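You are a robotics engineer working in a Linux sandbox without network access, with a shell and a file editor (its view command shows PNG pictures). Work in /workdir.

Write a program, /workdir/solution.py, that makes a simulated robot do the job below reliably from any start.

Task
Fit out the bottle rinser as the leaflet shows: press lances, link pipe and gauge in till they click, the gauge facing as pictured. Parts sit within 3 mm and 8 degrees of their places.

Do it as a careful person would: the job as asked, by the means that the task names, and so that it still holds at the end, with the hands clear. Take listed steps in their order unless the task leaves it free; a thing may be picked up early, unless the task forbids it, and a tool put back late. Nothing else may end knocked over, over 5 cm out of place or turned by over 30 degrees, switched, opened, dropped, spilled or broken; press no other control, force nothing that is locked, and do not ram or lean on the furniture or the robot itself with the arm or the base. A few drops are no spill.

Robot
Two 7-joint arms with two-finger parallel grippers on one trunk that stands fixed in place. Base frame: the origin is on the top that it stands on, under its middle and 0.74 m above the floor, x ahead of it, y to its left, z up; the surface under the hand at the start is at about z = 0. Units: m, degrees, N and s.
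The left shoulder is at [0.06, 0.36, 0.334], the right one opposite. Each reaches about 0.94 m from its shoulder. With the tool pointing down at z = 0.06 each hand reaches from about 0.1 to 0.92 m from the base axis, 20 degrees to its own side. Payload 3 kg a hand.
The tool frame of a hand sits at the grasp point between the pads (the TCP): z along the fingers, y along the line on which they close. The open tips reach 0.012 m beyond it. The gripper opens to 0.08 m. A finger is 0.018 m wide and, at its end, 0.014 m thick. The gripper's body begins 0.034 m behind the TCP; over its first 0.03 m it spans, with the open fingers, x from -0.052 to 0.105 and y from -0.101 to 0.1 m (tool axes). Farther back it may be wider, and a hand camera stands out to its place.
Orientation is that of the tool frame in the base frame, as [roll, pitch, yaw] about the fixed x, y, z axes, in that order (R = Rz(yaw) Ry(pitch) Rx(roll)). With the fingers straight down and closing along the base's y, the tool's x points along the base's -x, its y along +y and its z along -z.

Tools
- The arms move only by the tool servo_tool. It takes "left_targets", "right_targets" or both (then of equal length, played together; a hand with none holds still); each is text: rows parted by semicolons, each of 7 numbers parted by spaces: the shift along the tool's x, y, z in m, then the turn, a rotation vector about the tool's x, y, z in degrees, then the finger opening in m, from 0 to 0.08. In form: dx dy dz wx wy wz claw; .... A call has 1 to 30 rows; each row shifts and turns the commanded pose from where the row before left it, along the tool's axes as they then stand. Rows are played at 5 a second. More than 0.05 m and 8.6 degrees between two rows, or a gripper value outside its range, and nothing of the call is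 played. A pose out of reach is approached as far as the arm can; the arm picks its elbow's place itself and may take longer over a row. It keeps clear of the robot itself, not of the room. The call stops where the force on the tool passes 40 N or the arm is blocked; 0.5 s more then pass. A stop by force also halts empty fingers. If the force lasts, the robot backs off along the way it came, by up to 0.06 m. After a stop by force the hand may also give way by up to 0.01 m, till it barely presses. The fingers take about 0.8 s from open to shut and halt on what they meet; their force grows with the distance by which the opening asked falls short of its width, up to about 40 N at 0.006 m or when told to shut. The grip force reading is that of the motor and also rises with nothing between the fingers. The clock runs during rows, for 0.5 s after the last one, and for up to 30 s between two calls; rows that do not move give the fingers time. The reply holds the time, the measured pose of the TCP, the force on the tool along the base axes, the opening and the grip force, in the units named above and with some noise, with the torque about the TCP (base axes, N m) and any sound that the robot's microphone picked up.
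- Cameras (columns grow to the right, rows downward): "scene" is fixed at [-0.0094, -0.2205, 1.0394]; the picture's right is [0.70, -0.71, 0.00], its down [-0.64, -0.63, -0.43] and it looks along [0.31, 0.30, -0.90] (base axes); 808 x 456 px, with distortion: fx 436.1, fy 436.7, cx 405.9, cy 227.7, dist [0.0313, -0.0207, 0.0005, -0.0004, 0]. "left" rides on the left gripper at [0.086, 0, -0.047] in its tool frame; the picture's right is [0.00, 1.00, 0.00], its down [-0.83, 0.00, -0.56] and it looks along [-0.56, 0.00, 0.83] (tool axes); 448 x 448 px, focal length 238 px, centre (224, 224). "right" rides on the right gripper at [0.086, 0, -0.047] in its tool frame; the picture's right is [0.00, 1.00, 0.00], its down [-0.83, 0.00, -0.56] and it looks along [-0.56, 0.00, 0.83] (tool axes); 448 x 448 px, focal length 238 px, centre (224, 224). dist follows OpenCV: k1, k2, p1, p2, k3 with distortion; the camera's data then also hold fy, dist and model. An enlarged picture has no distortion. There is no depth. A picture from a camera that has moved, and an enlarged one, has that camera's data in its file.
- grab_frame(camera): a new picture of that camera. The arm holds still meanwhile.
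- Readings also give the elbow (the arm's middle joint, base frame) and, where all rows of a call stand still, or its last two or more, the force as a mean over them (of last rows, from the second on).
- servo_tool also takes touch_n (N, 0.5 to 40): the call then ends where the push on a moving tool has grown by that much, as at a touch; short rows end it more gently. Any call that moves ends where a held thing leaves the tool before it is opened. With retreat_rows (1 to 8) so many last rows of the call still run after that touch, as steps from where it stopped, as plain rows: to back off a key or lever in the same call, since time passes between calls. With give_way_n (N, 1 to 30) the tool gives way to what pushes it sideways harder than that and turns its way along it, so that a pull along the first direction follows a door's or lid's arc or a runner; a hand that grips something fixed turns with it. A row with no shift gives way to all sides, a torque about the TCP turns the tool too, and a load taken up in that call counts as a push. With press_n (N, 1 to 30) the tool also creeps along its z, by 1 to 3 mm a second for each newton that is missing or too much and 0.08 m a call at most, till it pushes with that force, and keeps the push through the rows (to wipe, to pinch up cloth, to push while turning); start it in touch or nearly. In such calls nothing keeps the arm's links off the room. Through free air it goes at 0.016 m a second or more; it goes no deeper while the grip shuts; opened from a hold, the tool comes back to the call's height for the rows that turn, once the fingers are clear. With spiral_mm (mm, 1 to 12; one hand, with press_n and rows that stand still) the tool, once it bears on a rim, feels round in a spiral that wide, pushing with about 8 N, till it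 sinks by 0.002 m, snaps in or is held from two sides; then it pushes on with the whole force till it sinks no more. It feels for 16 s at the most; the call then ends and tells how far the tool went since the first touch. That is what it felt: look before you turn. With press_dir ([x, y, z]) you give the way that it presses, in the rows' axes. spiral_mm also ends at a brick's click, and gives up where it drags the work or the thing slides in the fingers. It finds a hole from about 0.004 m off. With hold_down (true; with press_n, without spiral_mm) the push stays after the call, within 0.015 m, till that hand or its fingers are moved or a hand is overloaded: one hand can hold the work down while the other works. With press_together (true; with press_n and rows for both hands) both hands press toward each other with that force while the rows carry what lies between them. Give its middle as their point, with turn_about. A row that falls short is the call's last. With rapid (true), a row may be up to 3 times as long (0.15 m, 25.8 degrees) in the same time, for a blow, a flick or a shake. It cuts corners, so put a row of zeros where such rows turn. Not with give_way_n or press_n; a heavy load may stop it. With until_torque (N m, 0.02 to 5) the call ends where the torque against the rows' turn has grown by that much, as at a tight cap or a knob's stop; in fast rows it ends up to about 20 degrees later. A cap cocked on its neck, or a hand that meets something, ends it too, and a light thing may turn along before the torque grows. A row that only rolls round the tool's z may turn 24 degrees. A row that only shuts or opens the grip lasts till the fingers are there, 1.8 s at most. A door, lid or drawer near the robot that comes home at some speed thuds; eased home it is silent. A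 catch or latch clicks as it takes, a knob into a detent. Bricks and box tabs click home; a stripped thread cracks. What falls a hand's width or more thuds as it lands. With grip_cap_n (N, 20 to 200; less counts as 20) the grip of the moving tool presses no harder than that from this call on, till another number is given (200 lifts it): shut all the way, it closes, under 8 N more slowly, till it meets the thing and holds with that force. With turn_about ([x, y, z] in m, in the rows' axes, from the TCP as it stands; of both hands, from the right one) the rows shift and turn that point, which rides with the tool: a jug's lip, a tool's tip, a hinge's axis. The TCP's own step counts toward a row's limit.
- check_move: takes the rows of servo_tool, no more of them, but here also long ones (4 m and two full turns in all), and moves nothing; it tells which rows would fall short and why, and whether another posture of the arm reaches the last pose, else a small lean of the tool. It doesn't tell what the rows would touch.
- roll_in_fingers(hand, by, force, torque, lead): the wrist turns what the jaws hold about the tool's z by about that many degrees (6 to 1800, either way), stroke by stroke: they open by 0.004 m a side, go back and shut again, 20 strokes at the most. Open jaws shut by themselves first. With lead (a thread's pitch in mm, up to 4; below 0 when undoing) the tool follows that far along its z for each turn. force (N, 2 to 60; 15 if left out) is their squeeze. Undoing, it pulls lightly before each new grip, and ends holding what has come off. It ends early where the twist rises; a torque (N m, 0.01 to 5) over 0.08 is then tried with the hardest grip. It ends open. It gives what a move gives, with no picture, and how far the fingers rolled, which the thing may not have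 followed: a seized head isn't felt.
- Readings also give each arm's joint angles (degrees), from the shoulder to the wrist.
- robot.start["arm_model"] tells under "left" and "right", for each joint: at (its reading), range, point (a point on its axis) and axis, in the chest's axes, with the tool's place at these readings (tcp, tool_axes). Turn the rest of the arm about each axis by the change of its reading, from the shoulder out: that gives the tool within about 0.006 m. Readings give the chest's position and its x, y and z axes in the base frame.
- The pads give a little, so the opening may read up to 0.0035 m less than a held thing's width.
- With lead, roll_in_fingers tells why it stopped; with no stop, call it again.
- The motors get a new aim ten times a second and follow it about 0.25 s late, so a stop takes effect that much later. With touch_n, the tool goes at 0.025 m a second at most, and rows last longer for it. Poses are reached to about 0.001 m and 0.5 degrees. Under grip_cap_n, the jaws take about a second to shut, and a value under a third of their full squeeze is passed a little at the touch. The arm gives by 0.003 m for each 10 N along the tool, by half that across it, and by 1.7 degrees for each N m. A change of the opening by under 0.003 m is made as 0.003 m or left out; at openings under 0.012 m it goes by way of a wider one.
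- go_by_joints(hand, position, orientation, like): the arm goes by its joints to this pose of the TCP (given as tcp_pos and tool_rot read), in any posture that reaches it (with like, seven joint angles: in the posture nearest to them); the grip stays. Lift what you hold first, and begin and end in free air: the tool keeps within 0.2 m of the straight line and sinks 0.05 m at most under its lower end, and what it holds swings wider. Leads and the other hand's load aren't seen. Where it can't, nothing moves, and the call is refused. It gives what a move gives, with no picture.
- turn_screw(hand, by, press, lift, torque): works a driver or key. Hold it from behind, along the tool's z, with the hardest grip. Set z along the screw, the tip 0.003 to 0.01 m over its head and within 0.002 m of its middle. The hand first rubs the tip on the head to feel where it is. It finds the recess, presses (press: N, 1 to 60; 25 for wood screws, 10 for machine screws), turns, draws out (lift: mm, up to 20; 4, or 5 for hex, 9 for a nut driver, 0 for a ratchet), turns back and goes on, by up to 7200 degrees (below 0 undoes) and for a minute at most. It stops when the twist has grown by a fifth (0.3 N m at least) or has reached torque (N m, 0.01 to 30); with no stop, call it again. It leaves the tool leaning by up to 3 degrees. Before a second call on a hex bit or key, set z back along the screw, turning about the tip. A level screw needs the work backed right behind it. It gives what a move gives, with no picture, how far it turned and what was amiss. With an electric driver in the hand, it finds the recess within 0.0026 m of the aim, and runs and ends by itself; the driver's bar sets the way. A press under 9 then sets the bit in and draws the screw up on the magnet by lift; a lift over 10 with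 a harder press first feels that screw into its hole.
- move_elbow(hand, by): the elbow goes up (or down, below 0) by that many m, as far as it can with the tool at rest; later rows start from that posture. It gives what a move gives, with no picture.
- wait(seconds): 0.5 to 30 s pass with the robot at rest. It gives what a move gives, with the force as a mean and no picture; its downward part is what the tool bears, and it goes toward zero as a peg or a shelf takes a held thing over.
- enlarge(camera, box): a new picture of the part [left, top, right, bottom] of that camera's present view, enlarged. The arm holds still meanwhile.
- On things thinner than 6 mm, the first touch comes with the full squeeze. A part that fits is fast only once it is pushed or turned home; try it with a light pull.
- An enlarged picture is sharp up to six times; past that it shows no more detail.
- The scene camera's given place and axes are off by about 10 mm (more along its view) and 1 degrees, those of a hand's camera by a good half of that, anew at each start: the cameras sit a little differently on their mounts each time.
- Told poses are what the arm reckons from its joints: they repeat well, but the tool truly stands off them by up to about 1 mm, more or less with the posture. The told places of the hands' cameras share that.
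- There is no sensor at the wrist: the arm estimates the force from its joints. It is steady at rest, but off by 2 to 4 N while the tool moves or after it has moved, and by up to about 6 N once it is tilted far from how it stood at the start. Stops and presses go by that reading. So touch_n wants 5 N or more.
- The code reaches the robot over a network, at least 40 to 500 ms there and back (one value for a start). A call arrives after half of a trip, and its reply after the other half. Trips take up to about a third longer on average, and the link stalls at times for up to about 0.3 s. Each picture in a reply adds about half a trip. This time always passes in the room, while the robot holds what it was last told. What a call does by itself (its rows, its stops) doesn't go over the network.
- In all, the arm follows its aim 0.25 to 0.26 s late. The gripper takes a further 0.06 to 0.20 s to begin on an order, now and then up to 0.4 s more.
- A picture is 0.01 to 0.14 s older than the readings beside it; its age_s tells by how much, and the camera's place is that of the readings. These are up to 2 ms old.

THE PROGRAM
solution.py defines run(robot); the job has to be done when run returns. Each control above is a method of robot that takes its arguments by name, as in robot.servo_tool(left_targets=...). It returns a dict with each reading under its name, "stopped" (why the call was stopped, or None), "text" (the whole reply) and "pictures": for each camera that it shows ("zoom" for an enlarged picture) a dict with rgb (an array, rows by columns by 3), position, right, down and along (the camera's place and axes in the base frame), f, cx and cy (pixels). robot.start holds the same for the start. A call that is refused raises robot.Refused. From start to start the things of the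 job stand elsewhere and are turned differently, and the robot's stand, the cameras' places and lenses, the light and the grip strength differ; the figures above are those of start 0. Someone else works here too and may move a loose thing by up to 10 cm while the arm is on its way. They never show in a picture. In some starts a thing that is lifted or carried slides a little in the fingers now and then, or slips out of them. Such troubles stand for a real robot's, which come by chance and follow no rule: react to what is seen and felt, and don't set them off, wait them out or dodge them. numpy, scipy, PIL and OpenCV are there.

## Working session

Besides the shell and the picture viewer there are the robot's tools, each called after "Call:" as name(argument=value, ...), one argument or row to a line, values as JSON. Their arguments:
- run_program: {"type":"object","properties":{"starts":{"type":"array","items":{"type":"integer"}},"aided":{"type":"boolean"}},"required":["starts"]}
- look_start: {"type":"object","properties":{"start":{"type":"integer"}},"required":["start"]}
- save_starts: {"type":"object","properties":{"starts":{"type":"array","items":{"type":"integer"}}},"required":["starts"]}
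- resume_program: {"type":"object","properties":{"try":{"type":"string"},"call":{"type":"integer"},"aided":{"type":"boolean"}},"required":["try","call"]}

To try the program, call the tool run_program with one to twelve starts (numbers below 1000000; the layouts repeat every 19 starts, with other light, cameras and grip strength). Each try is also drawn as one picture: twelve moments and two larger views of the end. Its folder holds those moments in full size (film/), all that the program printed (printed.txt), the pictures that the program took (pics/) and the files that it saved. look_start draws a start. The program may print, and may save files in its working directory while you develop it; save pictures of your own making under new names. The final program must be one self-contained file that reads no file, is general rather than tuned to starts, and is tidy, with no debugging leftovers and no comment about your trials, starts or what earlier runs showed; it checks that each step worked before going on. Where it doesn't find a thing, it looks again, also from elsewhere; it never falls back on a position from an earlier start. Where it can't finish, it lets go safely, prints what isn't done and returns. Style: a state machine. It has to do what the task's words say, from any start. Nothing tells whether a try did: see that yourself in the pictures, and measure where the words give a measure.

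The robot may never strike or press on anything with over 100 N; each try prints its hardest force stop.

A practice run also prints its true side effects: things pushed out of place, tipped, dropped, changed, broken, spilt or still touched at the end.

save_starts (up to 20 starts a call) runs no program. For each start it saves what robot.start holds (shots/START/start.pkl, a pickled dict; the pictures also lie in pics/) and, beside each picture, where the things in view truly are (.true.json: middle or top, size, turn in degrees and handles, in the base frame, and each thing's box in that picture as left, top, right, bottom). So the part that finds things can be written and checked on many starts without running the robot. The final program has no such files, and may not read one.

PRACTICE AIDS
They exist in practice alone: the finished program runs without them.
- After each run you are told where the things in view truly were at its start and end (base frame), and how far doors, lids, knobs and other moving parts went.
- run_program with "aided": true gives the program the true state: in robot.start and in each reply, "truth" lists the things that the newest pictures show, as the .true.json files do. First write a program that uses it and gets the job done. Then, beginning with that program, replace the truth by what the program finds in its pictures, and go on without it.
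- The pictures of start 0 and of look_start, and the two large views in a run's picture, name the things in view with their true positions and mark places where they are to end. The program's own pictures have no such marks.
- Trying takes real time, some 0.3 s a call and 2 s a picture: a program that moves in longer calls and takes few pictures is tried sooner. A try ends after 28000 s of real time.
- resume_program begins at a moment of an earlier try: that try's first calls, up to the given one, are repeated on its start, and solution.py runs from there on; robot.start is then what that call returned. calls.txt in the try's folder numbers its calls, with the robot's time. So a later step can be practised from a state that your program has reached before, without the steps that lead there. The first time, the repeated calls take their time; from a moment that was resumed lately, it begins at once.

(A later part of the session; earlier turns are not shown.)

```bash
cd /workdir && cat src/e_kin.py src/f_cell.py src/g_arm.py
```

```text
# ---------------------------------------------------------------- arm kinematics

class Chain:
    """Kinematics of one arm, for many postures at once. Joint angles are in degrees."""

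    def __init__(self, model, chest):
        self.zero = np.array(model["at"], float)
        self.low, self.high = np.array(model["range"], float).T
        self.points = place(chest, model["point"])
        self.axes = unit(np.array(model["axis"]) @ chest[:3, :3].T)
        tool = np.array(model["tool_axes"], float)
        self.tool = chest @ pose(axes(tool[2], tool[0]), model["tcp"])

    def forward(self, q):
        """Tool poses, and the joints' points and axes."""
        R, p = np.tile(np.eye(3), (len(q), 1, 1)), np.zeros((len(q), 3))
        points, ways = [], []
        for point, axis, a in zip(self.points, self.axes, np.radians(q - self.zero).T[..., None, None]):
            points.append(R @ point + p)
            ways.append(R @ axis)
            K = np.cross(np.eye(3), axis)
            R = R @ (np.eye(3) + np.sin(a) * K + (1 - np.cos(a)) * K @ K)
            p = points[-1] - R @ point
        tools = np.tile(np.eye(4), (len(q), 1, 1))
        tools[:, :3, :3], tools[:, :3, 3] = R, p
        return tools @ self.tool, np.stack(points, 1), np.stack(ways, 1)

    def spine(self, q):
        """The shoulder, elbow, wrist and the top of the hand for each posture."""
        tools, points, _ = self.forward(q)
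        return np.stack([points[:, 1], points[:, 3], points[:, 4], points[:, 6] - 0.107 * tools[:, :3, 2]], 1)

    def margin(self, q):
        return np.minimum(q - self.low, self.high - q).min(-1)

    def step(self, q, goals, wish=0.0):
        """One least-squares step toward the goals; wish is followed as far as the tool stays put."""
        tools, points, ways = self.forward(q)
        spin = Rotation.from_matrix(goals[:, :3, :3] @ tools[:, :3, :3].transpose(0, 2, 1)).as_rotvec()
        miss = np.hstack([goals[:, :3, 3] - tools[:, :3, 3], 0.2 * spin])
        J = np.concatenate([np.cross(ways, tools[:, None, :3, 3] - points), 0.2 * ways], 2)
        Jt, size = J.transpose(0, 2, 1), np.linalg.norm(miss, axis=1)
        wish = np.radians(wish + 0 * q)[..., None]
        damping = (1e-5 + 0.05 * size ** 2)[:, None, None] * np.eye(6)
        move = (wish + J @ np.linalg.solve(Jt @ J + damping, miss[..., None] - Jt @ wish))[..., 0]
        move *= np.minimum(1, 0.4 / (np.abs(move).max(1, keepdims=True) + 1e-9))
        return np.clip(q + np.degrees(move), self.low, self.high), size

    def follow(self, q, path):
        """The postures along a path of near poses with the least joint motion, or None if out of reach."""
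        q, postures = np.array([q], float), []
        for goal in path:
            for _ in range(3):
                q, miss = self.step(q, goal[None])
            if miss[0] > 2 * MM or self.margin(q)[0] < 2:
                return None
            postures.append(q[0])
        return np.array(postures)

    def solve(self, goals, easy):
        """For each goal a posture near the easy one, and its room to the joint limits (below 0: none)."""
        wrists = np.linspace(self.low[6], self.high[6], 7)[1::2]
        q = np.tile([np.r_[easy[:6], wrist] for wrist in wrists], (len(goals), 1))
        goals = np.repeat(goals, len(wrists), 0)
        for k in range(32):
            away = np.maximum(0, 25 - (q - self.low)) - np.maximum(0, 25 - (self.high - q))
            q, miss = self.step(q, goals, (0.5 * away + 0.05 * (easy - q) * (np.arange(7) < 6)) * (k < 26))
        room = np.where(miss < MM, self.margin(q), -1).reshape(-1, len(wrists))
        best = room.argmax(1) + len(wrists) * np.arange(len(room))
        return q[best], room.max(1)


# ---------------------------------------------------------------- what is where

@dataclass(eq=False)
class Part:
    kind: Kind
    pose: np.ndarray
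    views: list = field(default_factory=list)

    @property
    def body(self):
        return self.kind.shape, self.pose

    @property
    def middle(self):
        return place(self.pose, self.kind.shape.middle)


class Cell:
    """The board, the pan, the loose parts and the steps that are done."""

    def __init__(self):
        self.board = self.pan = None
        self.surveyed = False
        self.loose, self.done = [], set()

    def seat(self, step):
        return self.pan @ STEPS[step][1]

    def fitted(self, steps=None):
        return [(STEPS[step][0].shape, self.seat(step)) for step in (self.done if steps is None else steps)]

    def missing(self, kind):
        """How many parts of a kind are needed and not yet found."""
        needed = sum(k is kind and step not in self.done for step, (k, _) in enumerate(STEPS))
        return needed - sum(part.kind is kind for part in self.loose)

    def ground(self):
        return [(TABLE, pose())] + ([] if self.board is None else [(BOARD, self.board)])

    def things(self, but=None):
        """The pan and the parts that no hand holds."""
        if self.pan is None:
            return []
        return [(PAN.shape, self.pan)] + self.fitted() + [part.body for part in self.loose if part is not but]

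    def obstacles(self, but=None):
        """All that stands on the ground or around it."""
        if self.board is None:
            return [(TRUNK, pose()), (SIDE_WALL, SIDE_WALL_AT_NEAREST)]
        room = (BACK_WALL, SIDE_WALL, SHELF) + (() if self.surveyed else (UNSURVEYED,))
        return ([(TRUNK, pose()), (LEAFLET[0], self.board @ LEAFLET[1])] + [(shape, self.board) for shape in room]
                + [(shape, self.board @ pose(p=(x * MM, y * MM, 0))) for shape, (x, y) in BOARD_FITTINGS]
                + self.things(but))


# ---------------------------------------------------------------- the arms

DOWN = axes(-EZ, -EX)
ROW, ROW_TURN = 0.045, 8.0
LINK_RADIUS = 0.075
TRAVEL_GAP = 12 * MM
STAND_OFF, LIFT, HOVER = 55 * MM, 70 * MM, 8 * MM


class Arm:
    """One arm with its hand, its camera and the part that it holds."""

    def __init__(self, robot, name, readings, cell):
        self.robot, self.name, self.readings, self.cell = robot, name, readings, cell
        chest = pose(np.array(readings["chest axes"]).T, readings["chest position"])
        self.chain = Chain(readings["arm_model"][name], chest)
        self.shoulder = self.chain.points[1]
        self.rest = pose(DOWN, self.shoulder * [1, 0.97, 0] + [0.27, 0, 0.62])
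        self.easy = self.chain.solve([self.rest], self.joints * [0, 1, 0, 1, 0, 1, 1])[0][0]
        self.mount = NOMINAL_MOUNT.copy()
        self.opening = FULL_OPENING
        self.other = self.part = self.hold = self.grasp = self.way_out = None
        self.snaps = 0

    @property
    def tool(self):
        R = Rotation.from_euler("xyz", self.readings[self.name + "_tool_rot"], degrees=True).as_matrix()
        return pose(R, self.readings[self.name + "_tcp_pos"])

    @property
    def joints(self):
        return np.array(self.readings[self.name + "_joint angles"], float)

    @property
    def width(self):
        return self.readings[self.name + "_gripper_width"]

    def call(self, control, **arguments):
        try:
            reply = getattr(self.robot, control)(**arguments)
        except self.robot.Refused as refusal:
            raise Trouble(f"{control} was refused: {refusal}") from refusal
        self.readings.update(reply)
        self.snaps += sum(str(reply.get("heard")).count(sound) for sound in ("snap", "click"))
        return reply

    # ---- clearance

    def bodies(self):
        """The arm, the hand and its load as obstacles."""
        links = Shape(Tube(self.chain.spine(self.joints[None])[0] / MM, LINK_RADIUS / MM, ""), step=50 * MM)
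        load = [(self.part.kind.shape, self.tool @ self.hold)] if self.part else []
        return [(links, pose()), (hand_shape(self.width), self.tool)] + load

    def columns(self):
        return [(COLUMN, pose(p=arm.shoulder * [1, 1, 0])) for arm in (self, self.other)]

    def link_gaps(self, postures, obstacles):
        """For each posture, the least distance of the forearm and wrist to the obstacles."""
        spine = self.chain.spine(postures)
        balls = np.concatenate([np.linspace(spine[:, 1], spine[:, 2], 8), spine[None, :, 3]])
        return np.min([shape.distance(local(M, balls)).min(0) for shape, M in obstacles], 0) - LINK_RADIUS

    def keeps_clear(self, tools, postures, obstacles):
        """Whether a way keeps its distance, or at least the distance that its ends have."""
        bodies = [(hand_shape(self.width), np.eye(4))] + ([(self.part.kind.shape, self.hold)] if self.part else [])
        for shape, M in bodies:
            for others in (obstacles, self.columns()):
                gap = gaps(shape, np.array(tools) @ M, others, TRAVEL_GAP)
                if gap.min() < min(gap[0], gap[-1]) - MM:
                    return False
        gap = self.link_gaps(postures, obstacles + self.columns()[1:])
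        return gap.min() >= min(gap[0] - MM, 0)

    # ---- finding a way

    def line(self, q, start, legs):
        """The poses and postures along straight legs, or None if the arm can't follow them."""
        tools = [start]
        for goal, long_way in legs:
            tools += sweep(tools[-1], goal, ROW / 3, ROW_TURN / 2, long_way)
        postures = self.chain.follow(q, tools)
        return None if postures is None else (tools, postures)

    def route(self, goal, then=(), obstacles=None):
        """The lowest clear way to the goal from which the arm can go on straight through the poses then.

        It is a list of legs (pose, how), where how is a posture for a move by joints, or else
        tells whether the hand spins the long way round. None if there is no way."""
        if obstacles is None:
            obstacles = self.cell.ground() + self.cell.obstacles() + self.other.bodies()
        start, onward = self.tool, [(M, False) for M in then]
        lowest = min(start[2, 3], goal[2, 3])
        for rise, long_way in itertools.product((0, 0.04, 0.08, 0.13, 0.2), (False, True)):
            legs = [(raised(start, lowest + rise), False), (raised(goal, lowest + rise), long_way), (goal, False)]
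            way = self.line(self.joints, start, legs)
            if way and self.line(way[1][-1], goal, onward) and self.keeps_clear(*way, obstacles):
                return legs
        last, room = self.chain.solve([then[-1] if then else goal], self.easy)
        back = room[0] > 0 and self.line(last[0], then[-1] if then else goal, onward[-2::-1] + [(goal, False)])
        for height in (0.25, 0.35, 0.45) if back else ():
            up = self.line(self.joints, start, [(raised(start, height), False)])
            down = self.line(back[1][-1], goal, [(raised(goal, height), False)])
            if up and down:
                swing = np.linspace(up[1][-1], down[1][-1], 40)
                tools = up[0] + list(self.chain.forward(swing)[0]) + down[0][::-1]
                if self.keeps_clear(tools, np.vstack([up[1], swing, down[1][::-1]]), obstacles):
                    return [(up[0][-1], False), (down[0][-1], down[1][-1]), (goal, False)]
        return None

    # ---- moving

    def play(self, path, **options):
        """Servos through the poses; tells why it stopped, if it did."""
        steps = [twist(inverse(A) @ B) for A, B in zip([self.tool] + path, path)]
        rows = [" ".join(f"{v:.5f}" for v in (*step[:3], *np.degrees(step[3:]), self.opening)) for step in steps]
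        for first in range(0, len(rows), 30):
            reply = self.call("servo_tool", **{self.name + "_targets": "; ".join(rows[first:first + 30])}, **options)
            if reply["stopped"]:
                return reply["stopped"]
        return None

    def stand(self, rows, **options):
        return self.play([self.tool] * rows, **options)

    def drive(self, legs):
        """Goes along the legs of a route."""
        for by_joints, group in itertools.groupby(legs, lambda leg: np.ndim(leg[1]) > 0):
            path = [self.tool]
            for goal, how in group:
                if by_joints:
                    orientation = Rotation.from_matrix(goal[:3, :3]).as_euler("xyz", degrees=True)
                    stopped = self.call("go_by_joints", hand=self.name, position=goal[:3, 3].tolist(),
                                        orientation=orientation.tolist(), like=how.tolist())["stopped"]
                elif how or not np.allclose(goal, path[-1], atol=2 * MM):
                    path += sweep(path[-1], goal, ROW, ROW_TURN, how) + [goal]
            if not by_joints:
                stopped = self.play(path[1:] + path[-1:]) if path[1:] else None
            if stopped:
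                raise Trouble(f"the {self.name} arm {stopped}")
        distance, turned = apart(self.tool, legs[-1][0])
        if distance > 15 * MM or turned > 5:
            raise Trouble(f"the {self.name} arm fell short of its goal")

    def travel(self, goal, then=()):
        legs = self.route(goal, then)
        if legs is None:
            raise Trouble(f"the {self.name} arm has no clear way")
        self.drive(legs)

    def straight(self, goal):
        self.drive([(goal, False)])

    def settle(self, goal):
        """Takes up the last millimetres to a near pose."""
        for _ in range(3):
            distance, turned = apart(self.tool, goal)
            if distance < 0.5 * MM and turned < 0.4:
                break
            if stopped := self.play(sweep(self.tool, goal, ROW / 2, ROW_TURN / 2) + [goal] * 2):
                raise Trouble(f"the {self.name} arm {stopped}")

    def feel(self, goal, force=8):
        """Goes slowly toward a pose; tells whether a touch ended the move."""
        return bool(self.play(sweep(self.tool, goal, 4 * MM, 1) + [goal], touch_n=force))

    def fingers(self, opening, **options):
        self.opening = min(opening, FULL_OPENING)
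        self.stand(2, **options)

    def park(self):
        """Goes high up on its own side, out of the other arm's way, and eases its posture."""
        if apart(self.tool, self.rest)[0] > 20 * MM:
            self.travel(self.rest)
        if np.abs(self.joints - self.easy).max() > 15:
            self.drive([(self.rest, self.easy)])

    # ---- gripping

    @property
    def grips(self):
        return abs(self.width - self.grasp.width) < 4.5 * MM

    def take(self, part, M, grasp, tool):
        """Comes in along the fingers and grips the part that is at M."""
        self.grasp, self.way_out = grasp, backed(tool, STAND_OFF)
        self.settle(self.way_out)
        if self.feel(tool):
            raise Trouble(f"the {self.name} hand touched something on its way to the {part.kind.name}")
        self.settle(tool)
        self.fingers(0, grip_cap_n=part.kind.grip)
        if not self.grips:
            raise Trouble(f"the {self.name} hand missed the {part.kind.name}")
        self.part, self.hold, self.way_out = part, inverse(self.tool) @ M, None
        self.hold[1, 3] -= (self.hold @ grasp.tool)[1, 3]

    def leave(self):
        """Goes back out of a narrow place."""
        way_out, self.way_out = self.way_out, None
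        if way_out is not None:
            self.straight(way_out)

    def let_go(self):
        self.part, self.way_out = None, backed(self.tool, STAND_OFF)
        self.fingers(self.grasp.opening)
        self.leave()

    def press(self, force, rows=10, **options):
        """Pushes straight down."""
        return self.stand(rows, press_n=force, press_dir=(-self.tool[2, :3]).tolist(), **options)

    # ---- looking

    def viewpoint(self, target, distance, heading, lean):
        """The tool pose whose camera looks at the target, leaning from straight down toward the heading."""
        R = turn(EZ, heading) @ turn(EY, -lean) @ axes(-EZ, EY)
        return pose(R, target - distance * R[:, 2]) @ inverse(self.mount)

    def look(self, target=None, radius=None):
        """A picture: the whole view, or the part of it around a point, enlarged."""
        if target is None:
            picture = self.call("grab_frame", camera=self.name)["pictures"][self.name]
        else:
            whole = self.robot.start["pictures"][self.name]
            size = whole["rgb"].shape[0]
            x, y, depth = local(self.tool @ self.mount, target)
            half = np.clip(radius / max(depth, MM) * whole["f"], size / 12 + 1, size / 2)
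            u, v = np.clip(np.array([x, y]) / max(depth, MM) * whole["f"] + size / 2, half, size - half)
            box = [round(side) for side in (u - half, v - half, u + half, v + half)]
            picture = self.call("enlarge", camera=self.name, box=box)["pictures"]["zoom"]
        blockers = [(hand_shape(self.width, camera=False), self.tool, MM),
                    (hand_shape(self.other.width), self.other.tool, MM)]
        return View(picture, self.tool, self.mount, blockers)
```

```bash
cd /workdir && cat src/h_find.py src/i_plan.py
```

```text
# ---------------------------------------------------------------- finding things

COARSE_TO_FINE, FINE = (5, 3.5, 2.5, 1.5, 1, 0.7), (2, 1.5, 1, 0.7)
LIKELY, SURE = 0.45, 0.62


def ray(view, pixel, heights):
    """The points at these heights that appear at a pixel."""
    eye, way = view.camera[:3, 3], view.camera[:3, :3] @ np.r_[(pixel - view.centre) / view.f, 1]
    return eye + np.outer((np.array(heights) - eye[2]) / min(way[2], -0.1), way)


def blobs(view, colour, smallest):
    """The middles of the patches of a colour, largest first; smallest is an area on the table."""
    _, _, stats, middles = cv2.connectedComponentsWithStats(np.uint8(view.tints[colour] > 0.5))
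    area = stats[:, cv2.CC_STAT_AREA] * (view.camera[2, 3] / view.f) ** 2
    return [middles[k] for k in np.argsort(-area) if k and area[k] > smallest]


def coloured_spots(kind, views):
    """Where the patches of a kind's colour are, from two views."""
    heights = np.arange(0, 0.14, 2 * MM)
    for view, second in (views, views[::-1]):
        partners = np.reshape(blobs(second, kind.colour, kind.patch), (-1, 2))
        for pixel in blobs(view, kind.colour, kind.patch):
            points = ray(view, pixel, heights)
            miss = np.linalg.norm(second.project(points)[0][:, None] - partners, axis=2).min(1, initial=99)
            yield points[miss.argmin()] if miss.min() < 6 else ray(view, pixel, [0.02])[0]


def round_spots(kind, views, middle, rests):
    """Where the outline of a kind shows in the views around a point, best first."""
    shifts, spots = grid(*[np.arange(-48, 49, 4)] * 2), []
    for tile, R in itertools.product(grid(range(-250, 251, 100), range(-400, 401, 100)), rests):
        M = pose(R, middle * [1, 1, 0] + tile + 0.025 * EZ - R @ kind.mark * MM)
        score = np.mean([agreement(view, kind.shape, M, shifts, 3 * MM) for view in views], 0).reshape(25, 25)
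        peaks = np.flatnonzero((score == cv2.dilate(score, np.ones((9, 9)))) & (score > 0.3))
        spots += [(score.flat[k], place(M, np.array(kind.mark) * MM) + shifts[k]) for k in peaks]
    return sorted(spots, key=lambda spot: -spot[0])


def recognise(kind, point, views, others=(), span=12):
    """The pose of a thing whose mark lies within span (mm) of a point, and how well it fits the views."""
    steps = np.linspace(-span, span, 9)
    shifts, trials = grid(steps, steps, steps[::2]), []
    for R in kind.rests:
        M = pose(R, point - R @ kind.mark * MM)
        score = sum(agreement(view, kind.shape, M, shifts, span / 5 * MM) for view in views)
        trials.append((score.max(), shifted(M, shifts[score.argmax()])))
    trials.sort(key=lambda trial: -trial[0])
    fits = [fit(kind.shape, M, views, COARSE_TO_FINE, others) for _, M in trials[:5]]
    return fit(kind.shape, max(fits, key=lambda found: found[1])[0], views, FINE, others)


def refit(shape, M, views, others, millimetres, degrees, frame=None):
    """Fits a shape that is expected at M, give or take so much along and about the frame's axes."""
    frame = pose(p=place(M, shape.middle)) if frame is None else frame
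    prior = M, frame, tolerances(millimetres * np.ones(3), degrees * np.ones(3))
    return max((fit(shape, M, views, reaches, others, prior) for reaches in (FINE, COARSE_TO_FINE)),
               key=lambda found: found[1])


def locate_in_hand(shape, expected, view):
    """The pose of a part between the fingers, where it may have slid or swung from the expected one."""
    best = refit(shape, expected, [view], (), (2, 0.5, 2), (3, 3, 2), view.tool)
    if best[1] < 0.75:
        shifts, trials = grid(range(-15, 16, 3), (0,), range(-15, 16, 3)) @ view.tool[:3, :3].T, []
        for swing, roll in itertools.product(range(-42, 43, 6), (0, -10, 10)):
            M = view.tool @ pose(turn(EY, swing) @ turn(EX, roll)) @ inverse(view.tool) @ expected
            score = agreement(view, shape, M, shifts, 1.5 * MM)
            trials.append((score.max(), shifted(M, shifts[score.argmax()])))
        for _, M in sorted(trials, key=lambda trial: -trial[0])[:4]:
            found = refit(shape, M, [view], (), (4, 0.7, 4), (6, 6, 3), view.tool)
            best = found if found[1] > best[1] + 0.05 else best
    return best


def candidates(kind, views, cell, barred, thorough):
    """Parts of a kind that the wide views seem to show, best first."""
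    if kind.colour in VIVID:
        spots = coloured_spots(kind, views)
    else:
        rests = kind.rests[::3] if thorough else kind.rests[:1]
        spots = [point for _, point in round_spots(kind, views, cell.board[:3, 3], rests)]
    tried, found = [], []
    for point in spots:
        if (np.all(np.abs(local(cell.board, point)[:2]) < (0.3, 0.48)) and len(tried) < cell.missing(kind) + 4
                and all(np.linalg.norm(point - other) > 0.025 for other in tried)
                and all(shape.distance(local(M, point)) > 5 * MM for shape, M in barred)):
            tried.append(point)
            found.append(recognise(kind, point, views, cell.things(), 12 if kind.colour in VIVID else 16))
    found.sort(key=lambda one: -one[1])
    return [Part(kind, M) for M, score in found[:cell.missing(kind) + 1] if score > LIKELY]


def survey(arm, cell, side, heading, thorough):
    """Looks over the board from two places; forgets the parts that are gone and finds the missing ones."""
    stations = [arm.viewpoint(place(cell.board, (ahead, side, 0)), distance, heading, lean)
                for ahead, distance, lean in ((0.07, 0.46, 25), (0.1, 0.42, 0))]
    views = []
    for station in stations:
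        arm.travel(station)
        views.append(arm.look())
    for part in list(cell.loose):
        seeing = [view for view in views if view.shows(part.middle[None], cell.things(part))[0]]
        if seeing and fit(*part.body, seeing, FINE, cell.things(part))[1] < LIKELY:
            cell.loose.remove(part)
    barred = cell.things() + arm.columns() + [(TRUNK, pose()), (LEAFLET[0], cell.board @ LEAFLET[1] @ pose(p=0.02 * EX))]
    parts = [part for kind in KINDS if cell.missing(kind) for part in candidates(kind, views, cell, barred, thorough)]
    for station in stations[::-1] if parts else ():
        arm.travel(station)
        for part in parts:
            part.views.append(arm.look(part.middle, 0.07))
    found = [(part.kind, *recognise(part.kind, place(part.pose, np.array(part.kind.mark) * MM), part.views,
                                    cell.things(), span=6)) for part in parts]
    for kind, M, score in sorted(found, key=lambda one: -one[2]):
        if score > SURE and cell.missing(kind) and gaps(kind.shape, [M], cell.things(), MM)[0] > -4 * MM:
            cell.loose.append(Part(kind, kind.levelled(M)))
    cell.surveyed = True


def locate_sockets(M, views, span, others=()):
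    """The pose of the pan, looked for within span (mm) of M, and how well it fits the views."""
    steps = np.arange(-span, span + 1, 1.5)
    shifts = grid(steps, steps)
    trials = [(score.max(), shifted(M, shifts[score.argmax()] + z * MM * EZ)) for z in range(-span, span + 1, 4)
              for score in [sum(agreement(view, SOCKETS, shifted(M, z * MM * EZ), shifts, MM, others)
                                for view in views)]]
    return fit(SOCKETS, max(trials, key=lambda trial: trial[0])[1], views, (3, 2) + FINE, others)


def fit_mounts(sightings, pan):
    """Finds how the cameras sit on the hands from (arm, tool pose, pan in the camera's frame) triples.
    Corrects the arms' mounts and gives the pan's pose."""
    arms = list(dict.fromkeys(arm for arm, _, _ in sightings))

    def unpack(x):
        return pan @ small(x[:6]), {arm: NOMINAL_MOUNT @ small(v) for arm, v in zip(arms, x[6:].reshape(-1, 6))}

    def misfits(x):
        M, mounts = unpack(x)
        return np.array([twist(inverse(M) @ tool @ mounts[arm] @ seen) for arm, tool, seen in sightings])

    def residuals(x):
        M = unpack(x)[0]
        return np.r_[(misfits(x) / tolerances([0.5] * 3, (0.4, 0.4, 0.2))).ravel(),
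                     (x[6:].reshape(-1, 6) / tolerances([8] * 3, [1] * 3)).ravel(),
                     (M[2, 3] - SOCKET_HEIGHT) / (0.5 * MM), M[:2, 2] / np.radians(0.15)]

    x = least_squares(residuals, np.zeros(6 + 6 * len(arms)), loss="soft_l1", x_scale=MM).x
    M, mounts = unpack(x)
    for arm in arms:
        arm.mount[:] = mounts[arm]
    return M


# ---------------------------------------------------------------- planning

STEEPEST = 50
LEAST_GAP, AMPLE_GAP, GROUND_GAP = 1.5 * MM, 10 * MM, 1.2 * MM
HANDOVER_COST, DETOUR_COST = 3, 12


@dataclass
class Pick:
    arm: Arm
    part: Part
    pose: np.ndarray
    grasp: Grasp

    @property
    def tool(self):
        return self.pose @ self.grasp.tool


def lean_of(tools):
    return angle(np.array(tools)[..., :3, 2], -EZ)


def finger_gaps(grasp, tools, obstacles):
    """How far the hand, open or shut, stays from the obstacles at each pose."""
    return np.minimum(*(gaps(hand_shape(w), tools, obstacles, AMPLE_GAP) for w in (grasp.opening, grasp.width)))


def way_gap(grasp, tool, obstacles, rise=0.0):
    """How far the hand stays from the obstacles as it comes in open, and as it rises shut."""
    steps = np.array([0, 0.15, 0.3, 0.5, 0.75, 1])
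    coming = gaps(hand_shape(grasp.opening), [backed(tool, s * STAND_OFF) for s in steps], obstacles, AMPLE_GAP)
    rising = gaps(hand_shape(grasp.width), [shifted(tool, s * rise * EZ) for s in steps], obstacles, AMPLE_GAP)
    return min(coming.min(), rising.min())


def gap_cost(gap):
    return np.where(gap < LEAST_GAP, np.inf, ((AMPLE_GAP - gap) / (5 * MM)) ** 2)


def reach_cost(arm, tools):
    """How awkward each pose is for the arm; infinite where it is out of reach."""
    postures, room = arm.chain.solve(np.array(tools), arm.easy)
    wrist_turn = np.abs(postures[:, 6] - arm.joints[6])
    return np.where(room < 4, np.inf, np.maximum(0, 15 - room) / 5 + wrist_turn / 360 + postures[:, 1].clip(0) / 90)


def ranked(costs, things):
    return [(costs[k], things[k]) for k in np.argsort(costs) if np.isfinite(costs[k])]


class Planner:
    """Chooses hands, grasps and meeting places that the arms reach and that keep clear of everything."""

    def __init__(self, cell, arms):
        self.cell, self.arms = cell, arms
        self.failures = collections.Counter()

    def obstacles(self, but=None):
        return self.cell.obstacles(but) + self.arms[0].columns()

    def placings(self, arm, step, grasp, hold):
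        """The tool poses that seat the held part, with their costs, best first."""
        kind, obstacles = STEPS[step][0], self.obstacles()
        tools = [seat @ inverse(hold) for seat in kind.alike(self.cell.seat(step))]
        if not grasp.final or lean_of(tools[0]) > STEEPEST:
            return
        costs = gap_cost(finger_gaps(grasp, tools, obstacles)) + reach_cost(arm, tools)
        for cost, tool in ranked(costs, tools):
            if way_gap(grasp, tool, obstacles, kind.travel + HOVER) >= LEAST_GAP:
                yield cost, tool

    def finishing(self, step):
        """A function that tells what it costs an arm to do the step with a grasp."""
        @functools.cache
        def cost(arm, grasp):
            return next(self.placings(arm, step, grasp, inverse(grasp.tool)), (np.inf,))[0]
        return cost

    @staticmethod
    def takings(giver, kind, held, hold, finishing):
        """The final grasps, with the part's pose in the giver's hand, by which the other hand can take over."""
        finals = [grasp for grasp in kind.grasps if grasp.final]
        for grasp in sorted(finals, key=lambda g: g.cost + finishing(giver.other, g)):
            if np.isinf(finishing(giver.other, grasp)):
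                return
            for M in kind.alike(hold):
                tool = M @ grasp.tool
                if (tool[2, 2] < 0.15 and way_gap(grasp, tool, [(hand_shape(held.width), pose())]) > 4 * MM
                        and way_gap(held, pose(), [(hand_shape(grasp.width), tool)]) > 4 * MM):
                    yield grasp, M

    def fits_between_fingers(self, pick):
        """What it costs to come near enough to the things round a part; infinite if the hand would touch."""
        hand, shut = hand_shape(pick.grasp.opening), hand_shape(pick.grasp.width + 4 * MM)
        if (gaps(hand, [pick.tool], self.cell.ground(), GROUND_GAP)[0] < GROUND_GAP
                or gaps(shut, [pick.grasp.tool], [(pick.part.kind.shape, pose())], MM)[0] < MM):
            return np.inf
        return gap_cost(way_gap(pick.grasp, pick.tool, self.obstacles(pick.part), LIFT))

    def adjusted(self, pick):
        """The tool pose for a pick whose part was seen anew, or None if the hand no longer fits there."""
        for back in np.arange(0, 2.1, 0.5) * MM:
            tool = backed(pick.tool, back)
            if gaps(hand_shape(pick.grasp.opening), [tool], self.cell.ground(), GROUND_GAP)[0] >= GROUND_GAP:
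                return tool if way_gap(pick.grasp, tool, self.obstacles(pick.part), LIFT) > MM else None
        return None

    def picks(self, step):
        """The ways to pick up a part for a step, best first."""
        kind, queue, finishing, order = STEPS[step][0], [], self.finishing(step), itertools.count()

        @functools.cache
        def sequel(arm, grasp):
            if np.isfinite(finishing(arm, grasp)):
                return finishing(arm, grasp)
            taking = next(self.takings(arm, kind, grasp, inverse(grasp.tool), finishing), None)
            return HANDOVER_COST if taking else DETOUR_COST

        for part in (part for part in self.cell.loose if part.kind is kind):
            ways = [(M, g) for M in kind.alike(part.pose) for g in kind.grasps if lean_of(M @ g.tool) <= STEEPEST]
            tools = [M @ g.tool for M, g in ways]
            for arm in self.arms if ways else ():
                costs = reach_cost(arm, tools) + lean_of(tools) / 30
                costs += [g.cost + 2 * self.failures[arm, g] for _, g in ways]
                for cost, (M, g) in ranked(costs, ways):
                    least = cost + HANDOVER_COST * (not g.final)
                    heapq.heappush(queue, (least, next(order), cost, Pick(arm, part, M, g)))
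        while queue:
            _, _, cost, pick = heapq.heappop(queue)
            if cost is None:
                yield pick
            elif np.isfinite(cost := cost + self.fits_between_fingers(pick)):
                heapq.heappush(queue, (cost + sequel(pick.arm, pick.grasp), next(order), None, pick))

    def meetings(self, giver, taker_tool):
        """Poses of the giver's tool where the other hand reaches taker_tool, given in the giver's frame."""
        pair = pose(axes(EZ + taker_tool[:3, 2] + 0.01 * EX, EZ - taker_tool[:3, 2]))
        facing = axes(-EZ, giver.other.shoulder - giver.shoulder)
        obstacles, pan = self.cell.ground() + self.obstacles(), self.cell.pan[:3, 3]
        for height in (0.2, 0.26, 0.33):
            places = list(itertools.product((0.27, 0.33, 0.4), (-0.12, 0, 0.12), (0, -40, 40), (0, -30, 30), (0, -20, 20)))
            tools = np.array([pose(turn(EZ, yaw) @ turn(EY, pitch) @ turn(EX, roll) @ facing, (x, y, height))
                              for x, y, pitch, yaw, roll in places]) @ inverse(pair)
            costs = reach_cost(giver, tools) + reach_cost(giver.other, tools @ taker_tool)
            costs += [abs(pitch) / 60 + abs(yaw) / 40 + abs(roll) / 30 - 5 * min(0.12, np.hypot(x - pan[0], y - pan[1]))
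                      for x, y, pitch, yaw, roll in places]
            for _, tool in ranked(costs, tools)[:12]:
                if gaps(hand_shape(FULL_OPENING), [tool, tool @ taker_tool], obstacles, 15 * MM).min() >= 15 * MM:
                    yield tool

    def free_places(self, arm):
        """Tool poses that put the held part down on a free piece of the board."""
        kind, obstacles = arm.part.kind, self.obstacles()
        spots = place(self.cell.board, grid(range(-100, 61, 20), range(-240, 241, 20)))
        free = np.min([shape.distance(local(M, spots + 0.015 * EZ)) for shape, M in obstacles], 0)
        spots = spots[np.argsort(-free)[:12]]
        for R in list(kind.lies) + [(arm.tool @ arm.hold)[:3, :3]]:
            turned = [M for yawed in headings(R, pace=30) for M in kind.alike(pose(yawed))
                      if lean_of(M @ inverse(arm.hold)) <= STEEPEST + 15]
            turned.sort(key=lambda M: round(lean_of(M @ inverse(arm.hold))))
            foot = R @ kind.shape.middle * [1, 1, 0] + (kind.shape.points @ R[2]).min() * EZ
            parts = [pose(M[:3, :3], spot - M[:3, :3] @ kind.shape.middle * [1, 1, 0] - foot[2] * EZ)
                     for M in turned[:12] for spot in spots]
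            tools = [M @ inverse(arm.hold) for M in parts]
            costs = reach_cost(arm, tools) + reach_cost(arm.other, tools).clip(0, 2) if tools else []
            for _, (M, tool) in ranked(costs, list(zip(parts, tools))):
                if (gaps(kind.shape, [M], obstacles, AMPLE_GAP)[0] > 5 * MM
                        and way_gap(arm.grasp, tool, obstacles, LIFT) > 5 * MM):
                    yield tool
```

```bash
cd /workdir && cat src/j_job.py dev/debug.py
```

```text
# ---------------------------------------------------------------- the job

State = enum.Enum("State", "WITHDRAW FIND_PAN CALIBRATE CHOOSE SEARCH APPROACH PICK_UP CARRY PRESENT TAKE_OVER "
                           "SET_DOWN ALIGN INSERT PRESS RELEASE INSPECT RECOVER GIVE_UP END")
PATIENCE, MOST_STATES = 10, 500


class Job:
    """The state machine. Each state is a method of the same name that returns the next state."""

    def __init__(self, robot):
        self.cell, readings = Cell(), dict(robot.start)
        self.arms = left, right = [Arm(robot, name, readings, self.cell) for name in HANDS]
        left.other, right.other = right, left
        self.planner = Planner(self.cell, self.arms)
        self.arm = right
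        self.calibrated = self.searched = False
        self.step = self.pick = self.taking = self.goal = None
        self.troubles = collections.Counter()

    def run(self):
        state = State.WITHDRAW
        for count in itertools.count():
            if state is State.END:
                return
            try:
                state = getattr(self, state.name.lower())()
            except Trouble as trouble:
                print(f"{state.name.lower()}: {trouble}")
                self.troubles[self.step] += 1
                state = State.RECOVER
            if state is not State.END and (self.troubles[self.step] > PATIENCE or count > MOST_STATES):
                state = self.give_up()

    @property
    def kind(self):
        return STEPS[self.step][0]

    def use(self, arm):
        """Makes this the working arm, with the other one out of its way."""
        self.arm = arm
        arm.other.park()

    # ---- getting ready

    def withdraw(self):
        for arm in self.arms:
            arm.park()
        return State.FIND_PAN

    def find_pan(self):
        arm, cell = self.arm, self.cell
        for side, lean in itertools.product((0, -0.2, 0.2), (0, 25)):
            arm.travel(arm.viewpoint(np.array([0.36, side, 0]), 0.45, 0, lean))
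            view = arm.look()
            for pixel in blobs(view, PAN.colour, PAN.patch)[:4]:
                point = ray(view, pixel, [SOCKET_HEIGHT + PAN.mark[2] * MM])[0]
                M, score = recognise(PAN, point, [arm.look(point, 0.2)], span=16)
                if score > SURE:
                    cell.pan = pose(axes(EZ, M[:3, 0]), (*M[:2, 3], SOCKET_HEIGHT))
                    if not self.calibrated:
                        cell.board = cell.pan @ BOARD_UNDER_PAN
                    return State.CHOOSE if self.calibrated else State.CALIBRATE
        raise Trouble("the pan isn't in sight")

    def calibrate(self):
        """Shows the sockets to each camera from several sides, which tells how it sits on its hand."""
        cell, sightings = self.cell, []
        for arm in (self.arm, self.arm.other):
            self.use(arm)
            inward, count = -np.sign(arm.shoulder[1]), 0
            for heading, lean in ((0, 0), (0, 34), (70, 34), (130, 30), (-70, 25), (35, 20), (100, 15), (-35, 30)):
                legs = count < 5 and arm.route(arm.viewpoint(cell.pan[:3, 3], 0.22, inward * heading, lean))
                if legs:
                    arm.drive(legs)
                    view = arm.look(cell.pan[:3, 3], 0.11)
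                    M, score = locate_sockets(cell.pan, [view], 12 if count else 20)
                    if score > 0.75:
                        sightings.append((arm, view.tool, inverse(view.camera) @ M))
                        cell.pan, count = fit_mounts(sightings, cell.pan), count + 1
            if count < 3:
                cell.pan = None
                raise Trouble(f"the {arm.name} camera doesn't find the sockets")
        cell.board, self.calibrated = cell.pan @ BOARD_UNDER_PAN, True
        return State.CHOOSE

    def choose(self):
        self.step = min(set(range(len(STEPS))) - self.cell.done, default=None)
        if self.arm.part:
            return State.CARRY
        if self.step is None:
            return State.INSPECT
        if self.searched and any(part.kind is self.kind for part in self.cell.loose):
            return State.APPROACH
        return State.SEARCH

    def search(self):
        """Surveys the board, and then looks from further places as long as a part is missing."""
        for k, (side, heading) in enumerate(((0, 0), (-0.2, 0), (0.2, 0), (0, 40), (0, -40))):
            if side:
                self.use(self.arms[side < 0])
            survey(self.arm, self.cell, side, heading, thorough=k > 0)
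            if not any(self.cell.missing(kind) for kind in KINDS):
                break
        if not any(part.kind is self.kind for part in self.cell.loose):
            raise Trouble(f"no {self.kind.name} is in sight")
        self.searched = True
        return State.APPROACH

    # ---- fetching a part

    def approach(self):
        for pick in itertools.islice(self.planner.picks(self.step), 20):
            self.use(pick.arm)
            self.arm.fingers(pick.grasp.opening)
            legs = self.arm.route(backed(pick.tool, STAND_OFF), then=[pick.tool, shifted(pick.tool, LIFT * EZ)])
            if legs:
                self.pick = pick
                self.planner.failures[pick.arm, pick.grasp] += 1
                self.arm.drive(legs)
                return State.PICK_UP
        self.cell.loose = [part for part in self.cell.loose if part.kind is not self.kind]
        raise Trouble(f"no hand gets at the {self.kind.name}")

    def pick_up(self):
        arm, pick, part, shape = self.arm, self.pick, self.pick.part, self.kind.shape
        view = arm.look(part.middle, shape.radius + 12 * MM)
        M, score = refit(shape, pick.pose, [view], self.cell.things(part), 1.5, 1.5)
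        if score < SURE:
            self.cell.loose.remove(part)
            self.searched = False
            raise Trouble(f"the {self.kind.name} isn't where it was")
        part.pose = pick.pose = self.kind.levelled(M)
        tool = self.planner.adjusted(pick)
        if tool is None:
            return State.APPROACH
        arm.take(part, pick.pose, pick.grasp, tool)
        self.planner.failures[pick.arm, pick.grasp] -= 1
        self.cell.loose.remove(part)
        arm.way_out = shifted(arm.tool, LIFT * EZ)
        arm.leave()
        return State.CARRY

    def examine(self, arm, view=None):
        """Sees how the part sits in the fingers; tells whether it has slid."""
        shape, expected = arm.part.kind.shape, arm.tool @ arm.hold
        if not arm.grips:
            raise Trouble(f"the {arm.part.kind.name} has slipped out")
        view = view or arm.look(place(expected, shape.middle), shape.radius + 12 * MM)
        M, score = locate_in_hand(shape, expected, view)
        if score < LIKELY:
            raise Trouble(f"the {arm.part.kind.name} doesn't show in the fingers")
        arm.hold = inverse(arm.tool) @ M
        distance, turned = apart(M, expected)
        return distance > 3 * MM or turned > 4

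    def carry(self):
        arm = self.arm
        self.examine(arm)
        if arm.part.kind is not self.kind:
            return State.SET_DOWN
        for _, tool in itertools.islice(self.planner.placings(arm, self.step, arm.grasp, arm.hold), 8):
            legs = arm.route(shifted(tool, (self.kind.travel + HOVER) * EZ), then=[tool, backed(tool, STAND_OFF)])
            if legs:
                arm.drive(legs)
                return State.ALIGN
        return State.PRESENT

    def present(self):
        """Holds the part out to the other hand, and brings that one up to it."""
        giver, taker = self.arm, self.arm.other
        takings = self.planner.takings(giver, self.kind, giver.grasp, giver.hold, self.planner.finishing(self.step))
        for grasp, M in itertools.islice(takings, 4):
            taker.park()
            taker.fingers(grasp.opening)
            for meeting in itertools.islice(self.planner.meetings(giver, M @ grasp.tool), 8):
                tool = meeting @ M @ grasp.tool
                there = [(hand_shape(giver.width), meeting), (self.kind.shape, meeting @ M)]
                legs = giver.route(meeting, then=[backed(meeting, STAND_OFF)])
                if legs and taker.route(backed(tool, STAND_OFF), [tool], self.cell.obstacles() + there):
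                    self.taking = grasp, inverse(giver.hold) @ M
                    giver.drive(legs)
                    taker.travel(backed(tool, STAND_OFF), then=[tool])
                    return State.TAKE_OVER
        return State.SET_DOWN

    def take_over(self):
        giver, taker, (grasp, spin), shape = self.arm, self.arm.other, self.taking, self.kind.shape
        if self.examine(giver):
            return State.PRESENT
        M = giver.tool @ giver.hold @ spin
        view = taker.look(place(M, shape.middle), shape.radius + 12 * MM)
        M, score = refit(shape, M, [view], (), 1.5, 1.5)
        if score < LIKELY:
            raise Trouble(f"the {taker.name} camera doesn't find the {self.kind.name}")
        taker.take(giver.part, M, grasp, M @ grasp.tool)
        self.arm = taker
        giver.let_go()
        giver.park()
        return State.CARRY

    def set_down(self):
        """Lays the part on a free piece of the board, to be picked up in a better way."""
        arm, part = self.arm, self.arm.part
        self.use(arm)
        for tool in itertools.islice(self.planner.free_places(arm), 10):
            legs = arm.route(shifted(tool, 20 * MM * EZ), then=[tool, backed(tool, STAND_OFF)])
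            if legs:
                arm.drive(legs)
                arm.feel(shifted(tool, -4 * MM * EZ), force=6)
                part.pose = arm.tool @ arm.hold
                self.cell.loose.append(part)
                arm.let_go()
                return State.CHOOSE
        raise Trouble(f"there is no place to put the {part.kind.name} down")

    # ---- fitting a part

    def align(self):
        """Sees the part and the sockets in one picture and sets the part right over its place."""
        arm, cell, kind = self.arm, self.cell, self.kind
        seat = cell.seat(self.step)
        view = arm.look(seat[:3, 3] + 0.6 * kind.travel * EZ + 15 * MM * EZ, 75 * MM)
        if self.examine(arm):
            return State.CARRY
        held = arm.tool @ arm.hold
        pan, score = refit(SOCKETS, cell.pan, [view], cell.fitted() + [(kind.shape, held)], 1, 0.3)
        if score < LIKELY:
            cell.pan = None
            raise Trouble("the sockets aren't where they were")
        seat = min(kind.alike(pan @ STEPS[self.step][1]), key=lambda M: apart(M, held)[1])
        self.goal = seat @ inverse(arm.hold)
        arm.settle(shifted(self.goal, (kind.travel + HOVER) * EZ))
        return State.INSERT

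    def shortfall(self):
        """How far the part still is above its seat."""
        return self.arm.tool[2, 3] - self.goal[2, 3]

    def insert(self):
        arm = self.arm
        arm.way_out, arm.snaps = arm.tool, 0
        arm.feel(shifted(self.goal, -4 * MM * EZ), force=7)
        if self.shortfall() > 4 * MM:
            arm.press(12, rows=3, spiral_mm=5)
        if self.shortfall() > 4 * MM:
            arm.feel(shifted(pose(arm.tool[:3, :3], (*arm.tool[:2, 3], self.goal[2, 3])), -4 * MM * EZ), force=7)
        if self.shortfall() > 4 * MM or not arm.grips:
            raise Trouble(f"the {self.kind.name} doesn't go into its place")
        return State.PRESS if self.kind.clicks else State.RELEASE

    def press(self):
        arm = self.arm
        for force in (22, 30):
            if arm.snaps < self.kind.clicks:
                arm.press(force)
        if arm.snaps < self.kind.clicks:
            arm.feel(shifted(arm.tool, -20 * MM * EZ), force=39)
        if arm.snaps < self.kind.clicks:
            raise Trouble(f"the {self.kind.name} doesn't click")
        return State.RELEASE

    def in_place(self, step, view):
        cell, shape = self.cell, STEPS[step][0].shape
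        M, score = refit(shape, cell.seat(step), [view], [(PAN.shape, cell.pan)] + cell.fitted(cell.done - {step}), 2, 3)
        distance, turned = apart(M, cell.seat(step))
        return score > LIKELY and distance < 3 * MM and turned < 8

    def release(self):
        self.cell.done.add(self.step)
        self.arm.let_go()
        shape = self.kind.shape
        if not self.in_place(self.step, self.arm.look(place(self.cell.seat(self.step), shape.middle), shape.radius + 12 * MM)):
            print(f"the {self.kind.name} isn't in its place")
        return State.CHOOSE

    # ---- ending

    def inspect(self):
        for arm in self.arms:
            arm.park()
        print("The rinser is fitted out.")
        return State.END

    def recover(self):
        """Frees the hands after a trouble, the empty one first."""
        for arm in sorted(self.arms, key=lambda a: a.part is not None):
            arm.stand(2)
            if arm.part and not arm.grips:
                arm.part, self.searched = None, False
            if not arm.part and arm.grasp:
                arm.fingers(arm.grasp.opening)
            arm.leave()
        self.use(self.arm)
        if self.cell.pan is None or not self.calibrated:
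            return State.FIND_PAN
        return State.CHOOSE

    def give_up(self):
        missing = collections.Counter(kind.name for step, (kind, _) in enumerate(STEPS) if step not in self.cell.done)
        print("Not fitted: " + ", ".join(f"{count} x {name}" for name, count in missing.items()))
        return State.END


def run(robot):
    Job(robot).run()


# ======== development only
import pickle as _pk, time as _tm, builtins as _bi
np.set_printoptions(precision=2,suppress=True,linewidth=200)
_LOG=[]; _F=open('trace.txt','w'); _J=[]
def _p(*a): _bi.print(*a,file=_F,flush=True)
def print(*a): _bi.print(*a); _p('!!',*a)
_TN={'lance':'spray lance','neck cup':'neck cup','link pipe':'link pipe','gauge':'rinser gauge'}
def _kind(shape): return next((k for k in KINDS+(PAN,) if k.shape is shape),None)
def _err(shape,M):
    k=_kind(shape); T=[t for t in _J[0].arm.readings.get('truth') or [] if k and t['name']==_TN.get(k.name)]
    if not T: return ''
    c=place(M,shape.middle); t=min(T,key=lambda t:np.linalg.norm(c-t['centre']))
    return 'err %s tilt %.1f/%s'%(((c-t['centre'])*1000).round(1),angle(M[:3,2],EZ),t['tilt'])
def _wrap_state(name):
    f=getattr(Job,name)
    def g(self):
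        _J[:]=[self]; t=_tm.process_time(); _p('>>',name.upper(),'step',self.step,self.arm.name,'clock',self.arm.readings.get('clock'),'call',_N[0])
        try: return f(self)
        finally:
            if name=='approach' and self.pick:
                k=self.pick; _p('   pick',k.arm.name,k.part.kind.name,k.part.kind.grasps.index(k.grasp) if k.grasp in k.part.kind.grasps else -1,'w',k.grasp.width,'at',k.tool[:3,3]*1000,'lean %.0f'%lean_of(k.tool))
            if _tm.process_time()-t>8: _p('   cpu %.0f'%(_tm.process_time()-t))
    setattr(Job,name,g)
for _s in State:
    if hasattr(Job,_s.name.lower()): _wrap_state(_s.name.lower())
_N=[0]; _call=Arm.call
def _c(self,control,**a):
    r=_call(self,control,**a); _N[0]+=1
    o={k:(np.round(v,2).tolist() if k=='press_dir' else v) for k,v in a.items() if not k.endswith('_targets')}
    if control=='go_by_joints': o='joints'
    if control in('servo_tool','go_by_joints') and (o or r['stopped'] or r.get('heard')):
        _p('     call',_N[0],self.name,o,'tcp',self.tool[:3,3]*1000,'F',np.array(r[self.name+'_wrist_force']),'w %.1f'%(self.width*1000),r['stopped'] or '',r.get('heard') or '')
    if 'spiral_mm' in a: _p('     ',r['text'][:300])
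    return r
Arm.call=_c
_look=Arm.look
def _l(self,*a):
    v=_look(self,*a); p=self.readings['pictures']['zoom' if a else self.name]; v.n=len(_LOG)
    _LOG.append(dict(call=_N[0],cam=self.name,pic={k:p[k] for k in('rgb','f','cx','cy')},tool=self.tool,other=self.other.tool,w=self.width,ow=self.other.width,mount=self.mount,truth=self.readings.get('truth'),fits=[])); return v
Arm.look=_l
def _wrap_fit(name,views_at,shape_of):
    f=globals()[name]
    def g(*a,**k):
        _D[0]+=1
        try: M,s=f(*a,**k)
        finally: _D[0]-=1
        if not _D[0]:
            shape=shape_of(a); vs=a[views_at]; vs=vs if isinstance(vs,list) else [vs]; kd=_kind(shape); nm=kd.name if kd else 'sockets'
            M0=a[0] if name=='locate_sockets' else a[1]; d=''
            if np.ndim(M0)==2:
                R=vs[0].tool[:3,:3] if name=='locate_in_hand' else np.eye(3)
                d='moved %s %s'%((M[:3,3]-M0[:3,3])@R*1000,np.degrees(Rotation.from_matrix(M[:3,:3]@M0[:3,:3].T).as_rotvec())@R)
            _p('    ',name,nm,'v%s'%[v.n for v in vs],'%.2f'%s,d or place(M,shape.middle)*1000,_err(shape,M))
            for v in vs: _LOG[v.n]['fits'].append((name,nm,M,s,M0))
        return M,s
    globals()[name]=g
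_D=[0]
_wrap_fit('refit',2,lambda a:a[0]); _wrap_fit('locate_in_hand',2,lambda a:a[0]); _wrap_fit('recognise',2,lambda a:a[0].shape); _wrap_fit('locate_sockets',1,lambda a:SOCKETS)
_run=run
def run(robot):
    try: _run(robot)
    finally:
        for e in _LOG: e['pic']['rgb']=cv2.imencode('.png',e['pic']['rgb'])[1]
        _pk.dump(dict(log=_LOG,pan=_J[0].cell.pan),open('log.pkl','wb')); _p('end clock',_J[0].arm.readings.get('clock'),'calls',_N[0],'cpu',_tm.process_time())
```

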